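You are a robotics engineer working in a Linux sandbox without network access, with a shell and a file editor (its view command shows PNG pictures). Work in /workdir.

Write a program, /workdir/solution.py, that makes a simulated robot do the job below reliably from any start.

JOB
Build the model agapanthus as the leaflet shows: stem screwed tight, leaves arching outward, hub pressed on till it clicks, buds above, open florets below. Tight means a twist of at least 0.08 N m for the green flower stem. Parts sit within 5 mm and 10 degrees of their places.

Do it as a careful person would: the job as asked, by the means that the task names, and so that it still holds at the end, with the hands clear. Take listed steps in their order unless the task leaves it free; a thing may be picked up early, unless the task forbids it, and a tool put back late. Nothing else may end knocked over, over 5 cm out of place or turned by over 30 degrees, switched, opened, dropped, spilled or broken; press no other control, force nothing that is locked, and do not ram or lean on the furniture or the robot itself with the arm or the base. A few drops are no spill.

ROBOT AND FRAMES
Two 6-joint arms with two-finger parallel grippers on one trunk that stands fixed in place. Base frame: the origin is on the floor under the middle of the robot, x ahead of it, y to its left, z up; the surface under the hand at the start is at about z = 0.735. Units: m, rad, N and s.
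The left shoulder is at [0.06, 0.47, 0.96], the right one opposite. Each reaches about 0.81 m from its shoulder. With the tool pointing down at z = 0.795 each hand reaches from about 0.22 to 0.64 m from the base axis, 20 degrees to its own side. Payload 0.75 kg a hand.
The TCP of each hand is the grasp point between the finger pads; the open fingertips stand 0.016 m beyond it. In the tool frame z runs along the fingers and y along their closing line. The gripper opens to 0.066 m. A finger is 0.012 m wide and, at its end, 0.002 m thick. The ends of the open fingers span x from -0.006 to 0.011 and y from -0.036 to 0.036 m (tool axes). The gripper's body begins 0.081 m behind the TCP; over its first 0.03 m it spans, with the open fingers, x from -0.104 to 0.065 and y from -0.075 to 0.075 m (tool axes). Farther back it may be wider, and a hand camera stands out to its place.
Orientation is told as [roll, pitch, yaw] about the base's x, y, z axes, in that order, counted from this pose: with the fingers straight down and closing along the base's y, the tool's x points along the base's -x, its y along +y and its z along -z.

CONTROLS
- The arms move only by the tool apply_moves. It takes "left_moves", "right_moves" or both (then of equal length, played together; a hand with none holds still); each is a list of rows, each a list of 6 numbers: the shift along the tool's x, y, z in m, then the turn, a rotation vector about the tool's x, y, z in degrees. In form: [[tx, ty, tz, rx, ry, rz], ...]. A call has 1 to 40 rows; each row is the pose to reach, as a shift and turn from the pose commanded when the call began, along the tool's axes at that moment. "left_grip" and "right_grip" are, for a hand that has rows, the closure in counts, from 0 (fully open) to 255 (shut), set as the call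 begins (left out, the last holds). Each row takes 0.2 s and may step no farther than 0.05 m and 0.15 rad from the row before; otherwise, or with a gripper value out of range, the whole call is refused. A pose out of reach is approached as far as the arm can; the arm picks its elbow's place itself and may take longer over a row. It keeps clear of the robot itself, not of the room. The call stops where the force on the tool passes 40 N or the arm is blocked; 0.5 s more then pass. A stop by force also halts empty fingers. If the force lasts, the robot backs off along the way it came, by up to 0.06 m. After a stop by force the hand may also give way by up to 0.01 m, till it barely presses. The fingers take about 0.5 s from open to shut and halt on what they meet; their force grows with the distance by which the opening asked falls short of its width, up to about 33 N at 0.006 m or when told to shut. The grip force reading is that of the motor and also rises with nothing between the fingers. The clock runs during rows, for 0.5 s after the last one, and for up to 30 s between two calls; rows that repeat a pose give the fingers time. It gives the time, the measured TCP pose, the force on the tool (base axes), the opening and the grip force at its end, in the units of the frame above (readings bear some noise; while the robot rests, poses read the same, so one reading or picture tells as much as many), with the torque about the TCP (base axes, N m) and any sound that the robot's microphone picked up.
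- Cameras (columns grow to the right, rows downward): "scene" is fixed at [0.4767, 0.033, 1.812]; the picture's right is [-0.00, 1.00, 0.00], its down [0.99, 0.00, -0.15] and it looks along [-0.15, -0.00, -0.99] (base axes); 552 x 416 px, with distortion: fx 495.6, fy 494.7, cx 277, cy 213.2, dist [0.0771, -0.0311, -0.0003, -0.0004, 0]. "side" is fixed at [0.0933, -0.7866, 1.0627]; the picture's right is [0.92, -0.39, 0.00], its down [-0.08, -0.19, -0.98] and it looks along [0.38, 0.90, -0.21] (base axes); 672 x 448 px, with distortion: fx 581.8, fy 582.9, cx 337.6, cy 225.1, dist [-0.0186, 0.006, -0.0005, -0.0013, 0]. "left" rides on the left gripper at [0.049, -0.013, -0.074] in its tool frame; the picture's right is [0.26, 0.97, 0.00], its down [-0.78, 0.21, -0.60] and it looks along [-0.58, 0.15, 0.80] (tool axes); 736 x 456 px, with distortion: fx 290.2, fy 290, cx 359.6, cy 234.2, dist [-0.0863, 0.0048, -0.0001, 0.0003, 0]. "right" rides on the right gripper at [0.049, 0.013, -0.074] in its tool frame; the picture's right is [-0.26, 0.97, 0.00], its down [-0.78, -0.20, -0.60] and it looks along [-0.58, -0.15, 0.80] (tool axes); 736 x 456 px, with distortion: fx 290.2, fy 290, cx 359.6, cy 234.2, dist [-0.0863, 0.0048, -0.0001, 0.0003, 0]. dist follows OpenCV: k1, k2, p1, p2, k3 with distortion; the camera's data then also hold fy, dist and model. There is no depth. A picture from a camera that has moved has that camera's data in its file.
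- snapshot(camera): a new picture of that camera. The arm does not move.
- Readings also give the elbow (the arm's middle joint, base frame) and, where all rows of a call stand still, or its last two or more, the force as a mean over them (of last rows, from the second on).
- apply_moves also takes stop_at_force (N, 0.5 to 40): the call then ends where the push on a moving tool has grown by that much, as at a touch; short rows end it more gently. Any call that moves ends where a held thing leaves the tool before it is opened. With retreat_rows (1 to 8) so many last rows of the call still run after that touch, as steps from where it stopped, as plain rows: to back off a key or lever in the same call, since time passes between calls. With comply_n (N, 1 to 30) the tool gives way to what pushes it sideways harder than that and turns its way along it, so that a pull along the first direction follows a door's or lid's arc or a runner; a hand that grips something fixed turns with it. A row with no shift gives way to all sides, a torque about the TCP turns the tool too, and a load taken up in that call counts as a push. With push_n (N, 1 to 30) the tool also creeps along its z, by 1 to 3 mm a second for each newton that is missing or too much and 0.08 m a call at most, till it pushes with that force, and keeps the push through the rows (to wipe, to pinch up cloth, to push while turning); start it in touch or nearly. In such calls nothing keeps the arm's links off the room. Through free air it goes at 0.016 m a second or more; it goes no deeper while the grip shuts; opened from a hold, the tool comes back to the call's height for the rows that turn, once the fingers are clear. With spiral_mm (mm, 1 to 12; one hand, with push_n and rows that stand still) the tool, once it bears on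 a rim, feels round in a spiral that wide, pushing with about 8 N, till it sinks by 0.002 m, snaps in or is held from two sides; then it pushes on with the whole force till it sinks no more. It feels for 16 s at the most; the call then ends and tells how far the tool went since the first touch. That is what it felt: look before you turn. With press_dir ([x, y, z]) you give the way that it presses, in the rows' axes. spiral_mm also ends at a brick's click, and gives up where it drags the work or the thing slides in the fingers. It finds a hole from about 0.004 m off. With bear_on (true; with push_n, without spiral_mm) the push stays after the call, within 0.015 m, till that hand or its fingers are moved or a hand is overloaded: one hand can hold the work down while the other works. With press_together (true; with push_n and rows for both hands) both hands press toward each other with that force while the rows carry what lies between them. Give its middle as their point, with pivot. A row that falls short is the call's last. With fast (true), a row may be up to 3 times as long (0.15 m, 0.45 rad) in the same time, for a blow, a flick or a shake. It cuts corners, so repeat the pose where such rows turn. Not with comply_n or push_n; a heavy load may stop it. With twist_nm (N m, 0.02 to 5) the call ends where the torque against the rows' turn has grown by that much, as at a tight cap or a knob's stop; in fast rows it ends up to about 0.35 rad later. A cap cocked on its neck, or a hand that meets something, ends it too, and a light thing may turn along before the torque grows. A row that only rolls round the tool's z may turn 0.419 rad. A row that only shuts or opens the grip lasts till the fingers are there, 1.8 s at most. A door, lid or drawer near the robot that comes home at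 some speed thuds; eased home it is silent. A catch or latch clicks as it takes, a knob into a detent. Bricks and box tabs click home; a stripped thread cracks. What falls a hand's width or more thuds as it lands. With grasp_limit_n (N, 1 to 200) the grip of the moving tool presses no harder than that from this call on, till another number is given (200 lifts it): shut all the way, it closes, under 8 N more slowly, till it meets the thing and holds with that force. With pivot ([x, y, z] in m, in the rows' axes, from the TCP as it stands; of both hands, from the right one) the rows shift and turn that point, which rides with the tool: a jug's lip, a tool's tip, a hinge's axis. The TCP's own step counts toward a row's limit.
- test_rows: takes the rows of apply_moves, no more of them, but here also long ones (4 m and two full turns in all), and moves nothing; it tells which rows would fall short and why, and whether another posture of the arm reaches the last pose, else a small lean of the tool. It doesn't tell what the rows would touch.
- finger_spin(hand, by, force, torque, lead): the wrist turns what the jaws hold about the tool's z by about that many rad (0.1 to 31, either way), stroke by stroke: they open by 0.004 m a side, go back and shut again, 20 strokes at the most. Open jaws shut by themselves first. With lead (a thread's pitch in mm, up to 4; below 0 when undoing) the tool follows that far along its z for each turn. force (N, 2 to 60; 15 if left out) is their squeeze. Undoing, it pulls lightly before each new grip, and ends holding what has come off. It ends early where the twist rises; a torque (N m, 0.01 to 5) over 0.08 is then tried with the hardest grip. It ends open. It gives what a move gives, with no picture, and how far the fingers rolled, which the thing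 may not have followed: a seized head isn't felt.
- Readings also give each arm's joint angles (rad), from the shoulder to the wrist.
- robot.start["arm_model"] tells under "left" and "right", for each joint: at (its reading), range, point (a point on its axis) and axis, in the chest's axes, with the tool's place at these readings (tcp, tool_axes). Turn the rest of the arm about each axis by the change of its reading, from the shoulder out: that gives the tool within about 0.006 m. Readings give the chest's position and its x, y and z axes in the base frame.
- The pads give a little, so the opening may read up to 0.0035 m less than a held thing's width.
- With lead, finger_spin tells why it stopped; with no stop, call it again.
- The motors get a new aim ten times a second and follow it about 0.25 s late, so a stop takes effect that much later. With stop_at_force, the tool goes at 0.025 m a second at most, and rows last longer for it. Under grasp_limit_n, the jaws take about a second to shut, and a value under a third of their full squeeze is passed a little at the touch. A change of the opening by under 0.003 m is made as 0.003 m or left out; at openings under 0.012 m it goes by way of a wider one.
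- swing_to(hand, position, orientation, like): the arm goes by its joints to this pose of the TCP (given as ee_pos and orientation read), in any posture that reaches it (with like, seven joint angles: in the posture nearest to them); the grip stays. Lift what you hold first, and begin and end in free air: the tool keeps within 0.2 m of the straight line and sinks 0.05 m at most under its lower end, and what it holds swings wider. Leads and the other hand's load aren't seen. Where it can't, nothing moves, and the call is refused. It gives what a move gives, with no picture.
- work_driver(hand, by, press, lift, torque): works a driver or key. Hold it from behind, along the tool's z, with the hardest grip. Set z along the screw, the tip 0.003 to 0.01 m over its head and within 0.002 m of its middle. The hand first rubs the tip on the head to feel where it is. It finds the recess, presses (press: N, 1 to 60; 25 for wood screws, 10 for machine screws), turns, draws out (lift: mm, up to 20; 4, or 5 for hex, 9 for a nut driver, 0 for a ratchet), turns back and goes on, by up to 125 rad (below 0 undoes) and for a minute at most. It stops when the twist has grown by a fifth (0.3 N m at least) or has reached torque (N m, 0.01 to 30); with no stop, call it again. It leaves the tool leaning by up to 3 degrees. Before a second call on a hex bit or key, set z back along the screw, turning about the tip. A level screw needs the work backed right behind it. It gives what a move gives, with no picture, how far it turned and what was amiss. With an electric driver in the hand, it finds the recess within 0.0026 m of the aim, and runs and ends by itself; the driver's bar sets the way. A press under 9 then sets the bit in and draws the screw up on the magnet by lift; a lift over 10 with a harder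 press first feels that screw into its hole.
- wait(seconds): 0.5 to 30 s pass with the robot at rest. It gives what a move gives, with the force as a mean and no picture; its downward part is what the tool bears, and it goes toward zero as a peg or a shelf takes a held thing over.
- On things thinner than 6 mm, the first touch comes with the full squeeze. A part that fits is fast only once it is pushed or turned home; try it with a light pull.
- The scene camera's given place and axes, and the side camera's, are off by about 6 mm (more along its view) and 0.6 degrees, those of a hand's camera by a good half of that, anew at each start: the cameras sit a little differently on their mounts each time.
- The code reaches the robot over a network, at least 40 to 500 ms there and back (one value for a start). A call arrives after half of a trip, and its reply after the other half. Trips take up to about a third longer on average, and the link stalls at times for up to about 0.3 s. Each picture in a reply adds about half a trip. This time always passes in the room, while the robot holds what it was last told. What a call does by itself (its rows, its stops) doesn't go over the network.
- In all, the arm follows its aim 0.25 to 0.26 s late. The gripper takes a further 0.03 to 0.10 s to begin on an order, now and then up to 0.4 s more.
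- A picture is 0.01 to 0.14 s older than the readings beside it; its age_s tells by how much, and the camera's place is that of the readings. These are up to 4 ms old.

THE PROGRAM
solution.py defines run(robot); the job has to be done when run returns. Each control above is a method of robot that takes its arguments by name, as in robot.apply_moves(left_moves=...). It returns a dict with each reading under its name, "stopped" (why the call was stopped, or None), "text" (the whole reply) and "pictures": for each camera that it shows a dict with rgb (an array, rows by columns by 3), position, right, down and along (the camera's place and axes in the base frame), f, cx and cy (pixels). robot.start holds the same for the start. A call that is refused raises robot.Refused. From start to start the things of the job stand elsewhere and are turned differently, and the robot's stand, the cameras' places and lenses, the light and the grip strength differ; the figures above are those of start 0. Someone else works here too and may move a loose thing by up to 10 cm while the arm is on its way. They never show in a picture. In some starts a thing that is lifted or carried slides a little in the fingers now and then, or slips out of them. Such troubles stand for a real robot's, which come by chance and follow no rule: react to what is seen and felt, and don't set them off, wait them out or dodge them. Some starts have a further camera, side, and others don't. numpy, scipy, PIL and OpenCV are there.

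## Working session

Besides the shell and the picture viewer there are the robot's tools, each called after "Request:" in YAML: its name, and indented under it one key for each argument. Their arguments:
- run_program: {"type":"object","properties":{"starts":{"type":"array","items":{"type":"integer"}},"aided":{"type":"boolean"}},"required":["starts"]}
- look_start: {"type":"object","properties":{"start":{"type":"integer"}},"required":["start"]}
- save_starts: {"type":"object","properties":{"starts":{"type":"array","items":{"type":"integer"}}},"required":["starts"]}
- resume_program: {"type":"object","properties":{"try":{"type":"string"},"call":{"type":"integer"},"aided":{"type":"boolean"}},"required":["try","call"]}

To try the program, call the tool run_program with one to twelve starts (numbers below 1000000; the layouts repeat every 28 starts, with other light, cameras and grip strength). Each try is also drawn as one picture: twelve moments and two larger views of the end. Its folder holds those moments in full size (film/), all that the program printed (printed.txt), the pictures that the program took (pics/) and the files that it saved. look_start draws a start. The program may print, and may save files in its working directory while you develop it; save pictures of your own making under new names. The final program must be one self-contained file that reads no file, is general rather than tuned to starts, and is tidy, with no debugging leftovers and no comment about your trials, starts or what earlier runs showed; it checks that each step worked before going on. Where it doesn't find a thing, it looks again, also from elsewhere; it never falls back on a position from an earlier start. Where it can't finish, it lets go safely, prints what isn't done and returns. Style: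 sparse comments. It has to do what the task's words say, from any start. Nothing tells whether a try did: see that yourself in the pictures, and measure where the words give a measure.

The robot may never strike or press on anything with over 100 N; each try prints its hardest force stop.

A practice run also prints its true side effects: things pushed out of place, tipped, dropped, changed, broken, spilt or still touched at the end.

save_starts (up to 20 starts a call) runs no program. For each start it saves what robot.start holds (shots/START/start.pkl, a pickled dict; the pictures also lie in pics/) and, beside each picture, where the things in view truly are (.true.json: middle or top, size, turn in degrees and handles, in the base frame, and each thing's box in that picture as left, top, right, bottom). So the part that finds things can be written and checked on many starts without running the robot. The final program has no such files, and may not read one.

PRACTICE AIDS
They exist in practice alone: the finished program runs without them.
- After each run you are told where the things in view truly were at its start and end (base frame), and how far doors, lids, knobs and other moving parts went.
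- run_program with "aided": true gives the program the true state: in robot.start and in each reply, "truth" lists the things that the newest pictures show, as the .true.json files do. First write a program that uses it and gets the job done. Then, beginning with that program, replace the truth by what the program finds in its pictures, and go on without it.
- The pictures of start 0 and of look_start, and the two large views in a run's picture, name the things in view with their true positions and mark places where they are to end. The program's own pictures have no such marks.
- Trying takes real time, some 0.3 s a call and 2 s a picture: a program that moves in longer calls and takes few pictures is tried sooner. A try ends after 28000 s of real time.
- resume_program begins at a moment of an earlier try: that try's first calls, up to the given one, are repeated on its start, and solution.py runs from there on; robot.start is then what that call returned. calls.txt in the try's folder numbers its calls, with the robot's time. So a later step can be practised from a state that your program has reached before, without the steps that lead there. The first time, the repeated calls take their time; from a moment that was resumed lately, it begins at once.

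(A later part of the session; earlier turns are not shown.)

```bash
cd /workdir; ls; cat dev/log.py; cat dev/full.py; wc -l src/*
```

```text
base.py
build.py
cal13.pkl
dev
dry.py
e_.py
ed.py
fitkin.py
fits.py
ins.py
kin.py
last.py
ld.py
mock.py
mont.py
o1.txt
o2.txt
off.py
p1.py
par_new.pkl
pc.py
pics
plot.py
probe_common.py
rp.py
runs
sfit.py
sfm.py
shapes0.py
shots
solution.py
src
src_031
start0
sv.py
sv.sh
syn.py
t1.py
t10.py
t11.py
t12.py
t13.py
t14.py
t15.py
t16.py
t17.py
t18.py
t19.py
t2.py
t20.py
t21.py
t22.py
t23.py
t24.py
t25.py
t26.py
t3.py
t30.py
t31.py
t32.py
t33.py
t34.py
t4.py
t5.py
t6.py
t7.py
t8.py
t9.py
tab.py
tl.py
top.py
tr.py
v


# ---- development only
import pickle, time, io, os, sys, traceback, zlib
np.set_printoptions(precision=4, suppress=True, linewidth=200)
DEV = dict(calls=0, t=0.0, t0=time.time(), pics={}, log=None, dumps=0, run=os.getcwd(), truth=None)
SHARED = {k: v for k, v in list(globals().items()) if isinstance(v, Kind)}
SHARED.update({k + '.mesh': v.mesh for k, v in list(SHARED.items())})
SHARED.update({k: v for k, v in list(globals().items()) if isinstance(v, type) and v.__module__ == Kind.__module__})
Grip.__new__.__defaults__ = (0,) * 3
IDS = {id(v): k for k, v in SHARED.items()}
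class Pk(pickle.Pickler):
    def persistent_id(s, o): return 'robot' if o is DEV.get('robot', s) else IDS.get(id(o))
class Un(pickle.Unpickler):
    def persistent_load(s, k): return DEV.get('robot') if k == 'robot' else SHARED[k]
def say(*a):
    with open(DEV['run'] + '/trace.txt', 'a') as f: __import__('builtins').print('[%d t%.0f w%.0f c%.0f]' % (DEV['calls'] + DEV.get('base', 0), DEV['t'], time.time() - DEV['t0'], time.process_time()), *a, file=f)
def dump(name, obj):
    os.makedirs(DEV['run'] + '/d', exist_ok=True); b = io.BytesIO(); Pk(b).dump(obj)
    open(DEV['run'] + '/d/%s.pkl' % name, 'wb').write(b.getvalue())
def undump(path): return Un(open(path, 'rb')).load()
Arm.hold = None; Body.clicked = False
def rebuilt(old):
    if hasattr(old.seats[0], 'play'): old.planner.__init__(old.place); return old
    b = Builder(old.place); b.site = old.site
    for t in b.place.things: t.riders = ()
    for s, o in zip(b.seats, old.seats):
        if o.part: s.fill(o.part)
        if o in old.fastened: b.fastened.add(s)
        if o in old.fastened and s.kind is STEM: s.part.T = s.T
    return b
def _wset(s, d): vars(s).update({'lost': [], **d})
Workplace.__setstate__ = _wset
def _vget(s): return {k: v for k, v in vars(s).items() if k not in ('rgb', 'maps', 'free', 'robot', 'image')}
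def _vset(s, d):
    import glob
    vars(s).update(d); s.maps = {}
    s.file = sorted(glob.glob('%s/pics/*_%s.png' % (s.run, s.name)), key=lambda f: int(f.split('/')[-1].split('_')[0]))[s.number]
    s.rgb = cv2.imread(s.file)[..., ::-1].copy()
View.__getstate__, View.__setstate__ = _vget, _vset
_vinit = View.__init__
def _vi(s, picture, name, *a): _vinit(s, picture, name, *a); s.number, s.run = picture.get('number', 0), DEV['run']
View.__init__ = _vi
class Spy:
    def __init__(s, robot):
        s.r, s.start, s.Refused = robot, robot.start, robot.Refused
        DEV['log'] = open('log.pkl', 'wb'); DEV['robot'] = s
        import glob
        for f in glob.glob('pics/*.png'): c = f.split('_')[-1][:-4]; DEV['pics'][c] = DEV['pics'].get(c, 0) + 1
    def __getattr__(s, name):
        def f(**a):
            try: r = getattr(s.r, name)(**a)
            except s.Refused as e: say('REFUSED', name, e); raise
            DEV['calls'] += 1; DEV['t'] = r.get('t', DEV['t'])
            for c, p in (r.get('pictures') or {}).items(): p['number'] = DEV['pics'].get(c, 0); DEV['pics'][c] = p['number'] + 1
            if r.get('truth'): DEV['truth'] = r['truth']
            extra = {k: v for k, v in r.items() if v and k not in ('t', 'text', 'pictures', 'truth') and not k.startswith(('left_', 'right_', 'chest', 'left joints', 'right joints'))}
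            if extra: say(name, extra)
            d = {k: v for k, v in r.items() if k != 'pictures'}; d.update(call=name, args=a, n=DEV['calls']); pickle.dump(d, DEV['log']); DEV['log'].flush()
            return r
        return f
def hook(owner, name, after=None, before=None):
    get, put = (owner.__getitem__, owner.__setitem__) if isinstance(owner, dict) else (lambda n: getattr(owner, n), lambda n, v: setattr(owner, n, v))
    old = get(name)
    def f(*a, **k):
        if before: before(*a, **k)
        r = old(*a, **k)
        if after: after(r, *a, **k)
        return r
    put(name, f)
def show(t): return '%s %s z%s yaw %.0f%s' % (t.kind.name, (t.T[:3, 3] * 1e3).round(1), t.T[:3, 2].round(2), np.degrees(heading(t.T)), ' in ' + t.holder if t.holder else '')
def restore(robot, path):
    Spy(robot); w = undump('/workdir/runs/' + path + '.pkl'); b = w.body if hasattr(w, 'body') else w.place.body; b.read(robot.start); return w
def point(name, obj):
    DEV['dumps'] += 1; n = DEV['calls'] + DEV.get('base', 0); obj.call_number = n; dump('%s_%d' % (name, n), obj); say('POINT %s_%d' % (name, n))
def resume(robot, path):
    Spy(robot); h = undump('/workdir/runs/' + path + '.pkl'); h.body.read(robot.start); DEV['base'] = getattr(h, 'call_number', 57); return h
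def overlay(view, lines, scale=2, pad=40):
    uv = np.concatenate([l.uv for l in lines if l.thing.kind is not PLINTH or len(lines) == 1] + [np.zeros((0, 2))])
    if not len(uv): uv = np.array([[0, 0], view.size])
    c = (uv.min(0) + uv.max(0)) / 2; r = max(np.ptp(uv, axis=0).max() / 2 + pad, 60); scale = 240 / r
    M = np.array([[scale, 0, 240 - scale * c[0]], [0, scale, 240 - scale * c[1]]])
    im = cv2.warpAffine(view.rgb[..., ::-1], M, (480, 480), flags=cv2.INTER_CUBIC)
    for l in lines:
        X, miss = l.misses()
        for p, m, s in zip(view.project(X) * scale + M[:, 2], miss, l.strength): cv2.circle(im, tuple(np.rint(np.clip(p, -1e4, 1e4) * 8).astype(int)), 6, (0, 255, 255) if abs(m) < 1.3 and s > 0.12 else (0, 0, 255), -1, cv2.LINE_AA, 3)
    return im
def fit_shots(r, rig, spreads, views, *a, **k):
    if not DEV.get('shots'): return
    os.makedirs(DEV['run'] + '/f', exist_ok=True); n = DEV['calls'] + DEV.get('base', 0); DEV['shot'] = DEV.get('shot', 0) + 1
    cv2.imwrite(DEV['run'] + '/f/%04d_%03d.jpg' % (n, DEV['shot']), np.hstack([overlay(v, [l for t in r for l in r[t] if l.view is v]) for v in views[-2:]]))
def traced(detail=True):
    DEV['shots'] = True; hook(globals(), 'fit', after=fit_shots)
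    if detail: hook(Arm, 'drive', after=lambda r, s, path, *a, **k: say('  drive', len(path), (twist_to(fk(s.hand, path[-1]), fk(s.hand, s.q))[3:] * 1e3).round(1), s.force, s.opening, np.round(k['force'], 1) if 'force' in k else ''))
    hook(Arm, 'travel', after=lambda r, s, g, room: say('travel', s.hand, g.round(2)))
    hook(Arm, 'grip', after=lambda r, s, o, **k: o == 0 and say('grip', s.hand, s.opening))
    hook(Handler, 'fit', after=lambda r, s, sp, *a, **k: say('measure', np.round([agreement(r[t]) for t in sp], 2), *[show(t) for t in sp]))
    hook(Handler, 'sight', after=lambda r, s, arm, seat: say('sight aside %.1f over mouth %.1f turn %.1f' % (r[0] * 1e3, (r[1] - seat.depth) * 1e3, np.degrees(r[2]))))
    hook(Seat, 'holds', after=lambda r, s, t: s.offset(t.T)[0] < 0.02 and say('HOLDS', r, s.name, (np.array(s.offset(t.T)) * [1e3, 1e3, 57.3]).round(1)))
    def gi(t, g): return int(np.argmin([abs(x.tool[2] - g.tool[2]).sum() if t.kind.round else abs(x.tool - g.tool).sum() for x in GRIPS[t.kind] + PICKING_GRIPS.get(t.kind, [])]))
    hook(Handler, 'take', before=lambda s, t, v: say('TAKE', show(t), v.arm.hand, gi(t, v.grip), round(v.cost, 1)))
    hook(Handler, 'hand_over', before=lambda s, m: say('PASS', m.giver.hand, gi(m.giver.load, m.grip), fk(m.giver.hand, m.posture)[:3, 3].round(2)))
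    hook(Handler, 'insert', before=lambda s, seat, v: say('INSERT', seat.name, v.arm.hand, round(v.cost, 1)))
    hook(Handler, 'put_down', before=lambda s, a, *x, **k: say('PUTDOWN', a.hand))
    hook(Workplace, 'forget', before=lambda s, t: say('FORGET', show(t)))
    hook(Workplace, 'add', before=lambda s, t: s.lost and say('ADD', show(t)))
    hook(Workplace, 'confirm', after=lambda r, s, t, *a: say('confirm', r, round(DEV['settle'], 2), show(t)))
    hook(globals(), 'settle', after=lambda r, *a, **k: DEV.update(settle=r))
    hook(Workplace, 'close_ups', before=lambda s, t, *a, **k: say('CLOSEUPS', t.round(3), [k.name for k in s.missing()]))
    hook(Arm, 'roll', after=lambda r, s, by, c, **k: k and say('  twist %.3f' % (-s.torque @ s.tool[:3, 2])))
_print = print
class Enough(BaseException): pass
def print(*a):
    say('PRINT', *a); DEV['setbacks'] = DEV.get('setbacks', 0) + 1
    if a[0] != 'Setback:': _print(*a)
    elif DEV['setbacks'] > 10 or time.time() - DEV['t0'] > 4000: raise Enough
def truths(b, when):
    DEV['robot'].snapshot(camera='scene'); pickle.dump(DEV['truth'], open('truth_%s.pkl' % when, 'wb'))
def _bget(s): return {k: v for k, v in vars(s).items() if k not in ('fasteners',)}
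def _bset(s, d): vars(s).update(d); s.fasteners = {STEM: s.screw, HUB: s.press}
Builder.__getstate__, Builder.__setstate__ = _bget, _bset
Planner.__getstate__ = lambda s: {'place': s.place}
def instrument():
    traced(); DEV['shots'] = False
    def before(s, seat): DEV['shots'] = True; point('%s%d' % (seat.name, s.seats.index(seat)), s)
    hook(Builder, 'install', before=before)
    hook(Handler, 'shove', before=lambda s, t: say('SHOVE', show(t)))
    hook(Arm, 'drag', after=lambda r, s, m: say('DRAG', m[:2], r[:2].round(3)))
    hook(Builder, 'recover', before=lambda s, t: (setattr(s, 'trouble', (type(t[-1]).__name__, getattr(t[-1], 'thing', None))), point('recover', s)))
    hook(Builder, 'finish', after=lambda r, s: point('end', s))
    hook(Workplace, 'hunt', before=lambda s, v: dump('hunt_%d' % (DEV['calls'] + DEV.get('base', 0)), (s, v)))
_run = run
def run(robot):
    try: run_(robot)
    except Enough: _print('DEV STOP')
def run_(robot):
    instrument()
    if not RESUME: return _run(Spy(robot))
    b = rebuilt(resume(robot, RESUME))
    if 'probe' in globals(): return probe(b)
    if 'recover' in RESUME:
        DEV['shots'] = True; kind, thing = b.trouble
        with suppress(Failure): b.recover([Lost(thing) if thing else globals()[kind]()])
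    b.build(); b.finish()
   232 src/10_geom.py
   113 src/20_shapes.py
   147 src/25_parts.py
   262 src/30_views.py
   156 src/35_fit.py
   226 src/37_find.py
   127 src/40_plan.py
   103 src/45_grips.py
   197 src/50_motion.py
   227 src/55_survey.py
   114 src/58_planner.py
   339 src/60_handle.py
   271 src/70_task.py
  2514 total
```

```bash
cd /workdir; cat src/60_handle.py
```

```text
# ---------------------------------------------------------------- handling

AT_REST = np.array([0.03, 0.03, 0.03, 0.002, 0.002, 0.0005])
UPRIGHT = np.array([0.002, 0.002, 0.03, 0.002, 0.002, 0.0005])
IN_HAND = np.array([0.03, 0.15, 0.03, 0.005, 0.001, 0.005])
SEATED = np.array([0.04, 0.04, 0.04, 0.0005, 0.0005, 0.0005])
TOPS = {BENCH: ((-0.33, -0.46, 0), (0, 0.46, 0)), BOARD: ((-0.095, -0.125, 0.0246), (0.095, 0.125, 0.0246))}


class Seat:
    """Where a part belongs: its equally good poses on its base, how deep it goes in, how much of that takes force,
    and how far it can lean there."""

    def __init__(self, kind, base, poses, depth, tight=0.0, play=0.0):
        self.name, self.kind, self.base, self.depth, self.tight, self.play = kind.name, kind, base, depth, tight, play
        self.local = turned(poses, kind)
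        self.part = None

    @property
    def poses(self):
        return self.base.T @ self.local

    @property
    def T(self):
        return self.base.T @ self.local[0]

    def offset(self, T):
        """How far a part at the pose T is from home: aside, along the axis, and turned."""
        local = inv(self.poses) @ T
        turn = angle(local[0, :3, 2], EZ) if self.kind.round else norm(rotvec(local[:, :3, :3]), axis=1).min()
        return norm(local[0, :2, 3]), local[0, 2, 3], turn

    def rests(self):
        """The poses that a loosely fitting part may lean into."""
        leans = self.play * np.r_[axis_rot(2, np.radians(np.arange(0, 360, 20)))[..., 0], [0 * EX]]
        poses = self.T @ shift(self.depth / 2 * EZ) @ pose(rot(leans)) @ shift(-self.depth / 2 * EZ)
        heights = carry(poses, self.kind.centre)[:, 2]
        return poses[heights < heights.min() + (0.001 if np.ptp(heights) < 0.001 else 0.0002)]

    def holds(self, thing):
        aside, height, turn = self.offset(thing.T)
        return aside < 0.003 and -0.004 < height < self.tight + 0.003 and turn < 0.21

    def fill(self, thing):
        self.part = thing
        self.base.riders += (thing,)

    def vacate(self):
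        self.base.riders = tuple(rider for rider in self.base.riders if rider is not self.part)
        self.part = None


class Handler:
    """Takes parts up and brings them to their seats, under the eyes of both hands."""

    def __init__(self, place):
        self.place, self.body, self.rig, self.arms, self.rng = place, place.body, place.rig, place.arms, place.rng
        self.planner = Planner(place)

    def where(self, thing):
        return self.arms[thing.holder].tool @ thing.T if thing.holder else thing.T

    def fit(self, spreads, views, reaches):
        """Fits things to views, the last of which shows the arms as they stand."""
        outlines = fit(self.rig, spreads, views, self.place.things, reaches)
        for arm in self.arms.values():
            arm.correction = views[-1].stations[arm.hand].tool @ inv(arm.calibration.tool(arm.q))
        return outlines

    def measure(self, spreads, views):
        """Brings the poses of things up to date, or tells which of them is gone."""
        before = {thing: thing.T for thing in self.place.things}
        for reaches in ((10, 5, 3, 2), (28, 14, 7, 4, 2)):
            outlines = self.fit(spreads, views, reaches)
            doubtful = [thing for thing in spreads if agreement(outlines[thing]) < (0.55 if reaches[0] < 20 else 0.4)]
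            if not doubtful:
                return
            for thing, T in before.items():
                thing.T = T
            for thing in doubtful:
                if thing.holder and reaches[0] < 20:
                    self.find_load(self.arms[thing.holder], views[-2:])
        raise Lost(doubtful[-1])

    def find_load(self, arm, views):
        """Measures how the load lies between the pads, where it may have slid and swung."""
        thing, results = arm.load, []
        if arm.opening < SHUT:
            raise Lost(thing)

        def guesses(starts):
            yield starts[0]
            slips = self.rng.normal(size=(2000, 3)) * [0.005, 0.3, 0.005] * self.rng.uniform(0.1, 2, (2000, 1))
            poses = shift(PAD) @ spin(slips[:, 1], 1) @ shift(slips * [1, 0, 1] - PAD) @ self.rng.choice(starts, 2000)
            colours = Colours(views, [other for other in self.place.things if other is not thing])
            poses = poses[np.argsort(-colours.likeness(thing.kind, views[-1].stations[arm.hand].tool @ poses, views))[:30]]
            yield from poses[spread_out(carry(poses, thing.mesh.probes[thing.kind.hue]).reshape(30, -1), 6)]

        for thing.T in guesses([thing.T, inv(thing.tool_for(arm.hold))]):
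            lines = self.fit({thing: IN_HAND}, views, (24, 12, 6, 3, 2))[thing]
            found, expected = np.sum([line.tally() for line in lines], 0)
            results.append((found - 0.3 * expected, agreement(lines), thing.T))
            if agreement(lines) > 0.8:
                break
        _, score, thing.T = max(results, key=lambda result: result[0])
        if score < 0.35:
            thing.T = inv(thing.tool_for(arm.hold))
            raise Lost(thing)

    def watch(self, arm, mouth, postures):
        """Brings the other hand's camera to where it sees a mouth and what enters it, across the arm's own line of sight."""
        points = carry(mouth, np.r_[grid((-0.007, 0.007), (-0.007, 0.007), (0.001,)), np.outer(np.arange(0.002, 0.04, 0.007), EZ)])
        across = unit(np.cross(mouth[:3, 2], arm.calibration.camera(postures[-1])[:3, 3] - mouth[:3, 3]))
        self.place.aim_camera(arm.other, points, (0.13, 0.3), 0.35 if mouth[2, 3] < TABLE + 0.1 else 0.0,
                              lambda rays: 0.8 / (0.25 + np.abs(rays @ across)), self.place.room(more=[arm.cloud(q) for q in postures]),
                              standing(self.place.things) + arm.meshes(postures[-1]))

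    def narrow(self, arm, opening):
        """Closes an empty hand down to an opening, in a place where nothing gets between its fingers."""
        if opening < arm.opening - 0.001:
            if self.place.room(arm).clearance(arm.tool, hand_balls(*np.arange(opening, arm.opening, 0.008))) < 0.003:
                self.place.park(arm)
            arm.grip(opening)

    def approach(self, arm, thing, grip, views=(), short=0.0):
        """Brings the hand round a thing by sight. If that fails, it backs off."""
        spread = IN_HAND if thing.holder else UPRIGHT if thing.kind is PLINTH else LOOSE if views else AT_REST
        cameras, views = HANDS if thing.holder else [arm.hand], list(views)
        self.narrow(arm, grip.opening)
        postures = arm.calibration.joints(self.where(thing) @ thing.tool_for(grip) @ APPROACH)[0]
        if thing.holder:
            arm.travel(postures[0], self.place.room(arm))
        else:
            self.place.go(arm, postures)
        arm.grip(grip.opening)
        with self.way_back(arm):
            for back, stride in ((0.015, 0.005), (short, 0.002)):
                views += self.body.look(*cameras)
                self.measure({thing: spread}, views)
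                goal = self.where(thing) @ thing.tool_for(grip)
                if thing.holder and Room([cloud_of(arm.other.meshes(arm.other.q))]).clearance(goal, arm.balls()) < 0:
                    raise Failure('the %s has shifted in the hand' % thing.kind.name)
                arm.reach(goal @ shift(-back * EZ), 0.0012, tries=4, stride=stride)

    @contextmanager
    def way_back(self, arm):
        start = arm.tool
        try:
            yield
        except Failure:
            arm.step(start, 0.003)
            raise

    def close(self, arm, thing, grip):
        arm.hold = grip
        arm.grip(0, grasp_limit_n=grip.force)
        if not max(grip.width - 0.007, SHUT) < arm.opening < grip.width + 0.003:
            raise Failure('the fingers missed the %s' % thing.kind.name)

    def bear(self, arm, thing):
        if thing.kind is LEAF:
            thing.squeeze(np.clip((arm.opening + 0.0002) / arm.hold.width, 0.75, 1), arm.hold.tool)
        thing.T, thing.holder, arm.load = inv(thing.tool_for(arm.hold)), arm.hand, thing

    def release(self, arm, rests=()):
        """Opens and draws back so as to stay clear of everything, also of a load that leans into one of some poses."""
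        thing, hold, arm.load, arm.hold = arm.load, arm.hold, None, None
        room, clouds, options = self.place.room(arm), [], []
        if thing:
            thing.T, thing.holder = arm.tool @ thing.T, None
            thing.squeeze(1)
            clouds = [carry(T, thing.mesh.skin) for T in (thing.T, *rests)]
        ways = -unit(grid((-1.2, -0.6, -0.25, 0, 0.25, 0.6, 1.2), (-0.25, 0, 0.25), (1,)))
        runs = arm.tool @ shift(ways[:, None] * np.linspace(0.004, BACKS[0], 7)[:, None])
        part, awkward = Room(clouds, 0), 0.05 * np.minimum(effort(arm.calibration, runs)[1], 30) + 0.1 * angle(ways, -EZ)
        least = max(hold.opening, arm.opening + 0.006 * bool(hold.width))
        for opening in np.arange(least, least + 0.025, 0.006) if hold.width else [least]:
            balls = hand_balls(opening)
            if room.clearance(arm.tool, balls) < min(room.clearance(arm.tool, hand_balls(least)) - 0.0005, 0.003):
                break
            gaps = np.minimum(room.clearance(runs, balls), part.clearance(runs, balls))
            costs = 3 * (ramp(gaps, 0.008, -0.004) ** 2).mean(1) + awkward + 3 * opening
            options.append((costs.min(), opening, costs.argmin()))
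        _, opening, way = min(options)
        arm.grip(opening)
        arm.step(runs[way, -1], 0.004)

    def take(self, thing, visit):
        arm = visit.arm
        views = [] if at_home(thing) else self.place.peek(arm, thing.centre, (0.16, 0.24), 0.45, [arm.calibration.camera(visit.postures[0])])
        if views:
            self.measure({thing: AT_REST}, views)
        self.approach(arm, thing, visit.grip, views)
        self.close(arm, thing, visit.grip)
        lifted = shift(0.04 * way_out(thing)) @ arm.tool
        self.bear(arm, thing)
        arm.step(lifted, 0.004)
        self.find_load(arm, self.body.look(arm.hand))

    def hand_over(self, meeting):
        giver, taker, thing = meeting.giver, meeting.giver.other, meeting.giver.load
        self.place.go(giver, meeting.posture)
        self.approach(taker, thing, meeting.grip)
        self.close(taker, thing, meeting.grip)
        giver.load = None
        self.bear(taker, thing)
        self.release(giver)
        self.find_load(taker, self.body.look(*HANDS))

    def sight(self, arm, seat, afresh=False):
        """Measures the load and its seat in both hands' pictures."""
        views = self.body.look(*HANDS)
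        if afresh:
            self.find_load(arm, views)
        self.measure({arm.load: IN_HAND, seat.base: UPRIGHT}, views)
        return seat.offset(self.where(arm.load))

    def sits(self, seat, thing, views):
        """Whether the views show a part in its seat. If they leave a doubt, closer ones are added to them."""
        for closer in (0, 3):
            views += self.place.close_ups(thing.centre, closer, views, lowest=0.1)
            if seat.play:
                colours, rests = Colours(views[-4:], [other for other in self.place.things if other is not thing]), seat.rests()
                thing.T = rests[colours.likeness(thing.kind, rests, views[-4:]).argmax()]
            if self.place.confirm(thing, views, 0.55, SEATED, (6, 3, 2)) and seat.holds(thing):
                return True
        return False

    def insert(self, seat, visit):
        """Sets the load into the mouth of its seat, lets it down, and checks that it sits there once it is let go."""
        arm, thing = visit.arm, visit.arm.load

        def above(height):
            return seat.poses[visit.choice] @ shift(height * EZ) @ inv(thing.T)

        def enter():
            for gap in (0.007, 0.002, 0.002, 0.002):
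                aside, height, _ = self.sight(arm, seat, afresh=gap > 0.002)
                if aside < 0.0007 and height < seat.depth + 0.0035:
                    break
                if self.place.room(arm).clearance(above(seat.tight), hand_balls(arm.opening)) < -0.001:
                    raise Failure('the %s has shifted in the hand' % thing.kind.name)
                arm.reach(above(seat.depth + gap), gap / 5, thing.T[:3, 3], 6)
            for _ in range(3):
                arm.step(above(seat.depth - 0.004), 0.002)
                aside, height, _ = self.sight(arm, seat)
                if aside > 0.002 or height < seat.depth - 0.0025:
                    break
            if aside < 0.002 and height < seat.depth - 0.0025:
                return True
            arm.step(shift((seat.depth + 0.007 - height) * seat.T[:3, 2]) @ arm.tool)
            return False

        for _ in range(2):
            self.watch(arm, seat.T @ shift(seat.depth * EZ), visit.postures[::2])
            self.measure({seat.base: UPRIGHT}, self.body.look(arm.other.hand))
            if not self.place.go(arm, visit.postures[-1]):
                break
        with self.way_back(arm):
            if not any(enter() for _ in range(4)):
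                raise Failure('the %s does not go into its seat' % seat.name)
            heights = [np.inf, np.inf, seat.offset(self.where(thing))[1]]
            while heights[-1] > seat.tight + 0.0008 and heights[-1] < heights[-3] - 0.0008:
                arm.step(above(max(heights[-1] - 0.005, seat.tight - 0.001)), 0.002)
                heights.append(self.sight(arm, seat)[1])
        self.release(arm, seat.rests() if seat.play else ())
        if not self.sits(seat, thing, self.body.look(*HANDS)):
            raise Lost(thing)

    def bring(self, thing, seat, step):
        """Carries out a plan from its first step on, planning anew each time the thing is in a new hold."""
        for _ in range(5):
            if step is None:
                break
            if not thing.holder:
                self.take(thing, step)
            elif isinstance(step, Meeting):
                self.hand_over(step)
            else:
                return self.insert(seat, step)
            step = self.planner.plan([thing], seat)[1]
        raise Blocked('the %s could not be got into a fitting hold' % seat.name)

    def shove(self, thing):
        """Pushes a part that no grip gets at with the shut fingertips, to where one does. It has to be found again."""
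        start, room, options = thing.T, self.place.room(without=[thing]), []
        skin, shut = carry(start, thing.mesh.skin), Grip(shift([-0.003, 0, -0.013]), 0, 0, 200, 0, False)
        itself, proud = Room([skin], 0), skin[skin[:, 2] > skin[:, 2].min() + 0.008]
        for way in axis_rot(2, self.rng.uniform(0, 2 * np.pi, 24))[:, :, 0] * self.rng.uniform(0.02, 0.06, (24, 1)):
            gaps = room.tree.query(proud + np.linspace(0, way, 6)[:, None])[0].min(1)
            line = skin[np.abs(np.cross(unit(way), skin - thing.centre)[:, 2]) < 0.01]
            tips = pose(frame(self.rng.normal(size=(600, 3)) * [0.5, 0.5, 0] - EZ, self.rng.normal(size=(600, 3))),
                        self.rng.choice(line, 600) - 0.008 * unit(way))
            tips = tips[itself.clearance(tips[:, None] @ shut.tool @ APPROACH, hand_balls(0)).min(1) > 0.001]
            low, high = np.array(TOPS[BENCH]) - carry(inv(self.place.one(BENCH).T), thing.centre + way)
            if len(tips) and gaps.min() >= min(gaps[0], 0.004) and max(*low[:2], -high[1]) < -0.02:
                thing.T = shift(way) @ start
                ease = min([visit.cost + visit.grip.dislike for visit in self.planner.takings(thing)] + [8 + 30 * way[0]])
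                thing.T = start
                options += [(Visit(arm, room, shut, tips, [way / 2, way]), way, ease) for arm in self.arms.values() if not arm.load]
        options = [option for option in options if np.isfinite(option[0].cost)]
        if options:
            visit, way, _ = min(options, key=lambda option: option[0].cost + option[2])
            grip = shut._replace(tool=inv(start) @ visit.arm.calibration.tool(visit.postures[2]))
            self.approach(visit.arm, thing, grip)
            visit.arm.hold = grip
            visit.arm.step(shift(way + 0.005 * unit(way)) @ visit.arm.tool)
            self.release(visit.arm)
            self.place.forget(thing)

    def free_spots(self, clear_of):
        """Points on the table and on the board, and how much room there is around each."""
        bench, spots, spaces = self.place.one(BENCH), [], []
        for top in [bench, *self.place.all(BOARD)]:
            low, high = np.array(TOPS[top.kind])
            local = self.rng.uniform(low, high, (3000, 3))
            others = cKDTree(np.concatenate([cloud_of(standing(set(self.place.things) - {bench, top})), *clear_of])[:, :2])
            spots.append(carry(top.T, local))
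            spaces.append(np.minimum(others.query(spots[-1][:, :2])[0] - 0.01, np.minimum(local - low, high - local)[:, :2].min(1)))
        return np.concatenate(spots), np.concatenate(spaces)

    def put_down(self, arm, clear_of=()):
        """Lays the load on a free spot, if possible as it would rest there. It has to be found again."""
        thing, room = arm.load, self.place.room(more=clear_of)
        spots, spaces = self.free_spots(clear_of)
        resting = spin(self.rng.uniform(0, 2 * np.pi, 1500)) @ self.rng.choice(thing.kind.rests, 1500)
        anyhow = pose(Rotation.random(1500, self.rng).as_matrix())
        for parts, share in ((resting, 1), (resting, 0.8), (anyhow, 1), (anyhow, 0.6)):
            chosen = self.rng.choice(spots[spaces >= share * min(thing.mesh.radius + 0.005, spaces.max())], len(parts))
            offsets = np.c_[carry(parts, thing.mesh.middle)[:, :2], thing.kind.lowest(parts) - 0.002]
            visit = Visit(arm, room, arm.hold._replace(tool=inv(thing.T)), shift(chosen - offsets) @ parts, [0.03 * EZ])
            if np.isfinite(visit.cost):
                self.place.go(arm, visit.postures[::-1])
                arm.step(arm.calibration.tool(visit.postures[-2]))
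                self.release(arm)
                return self.place.forget(thing)
        raise Blocked('there is no place to put the %s down' % thing.kind.name)
```

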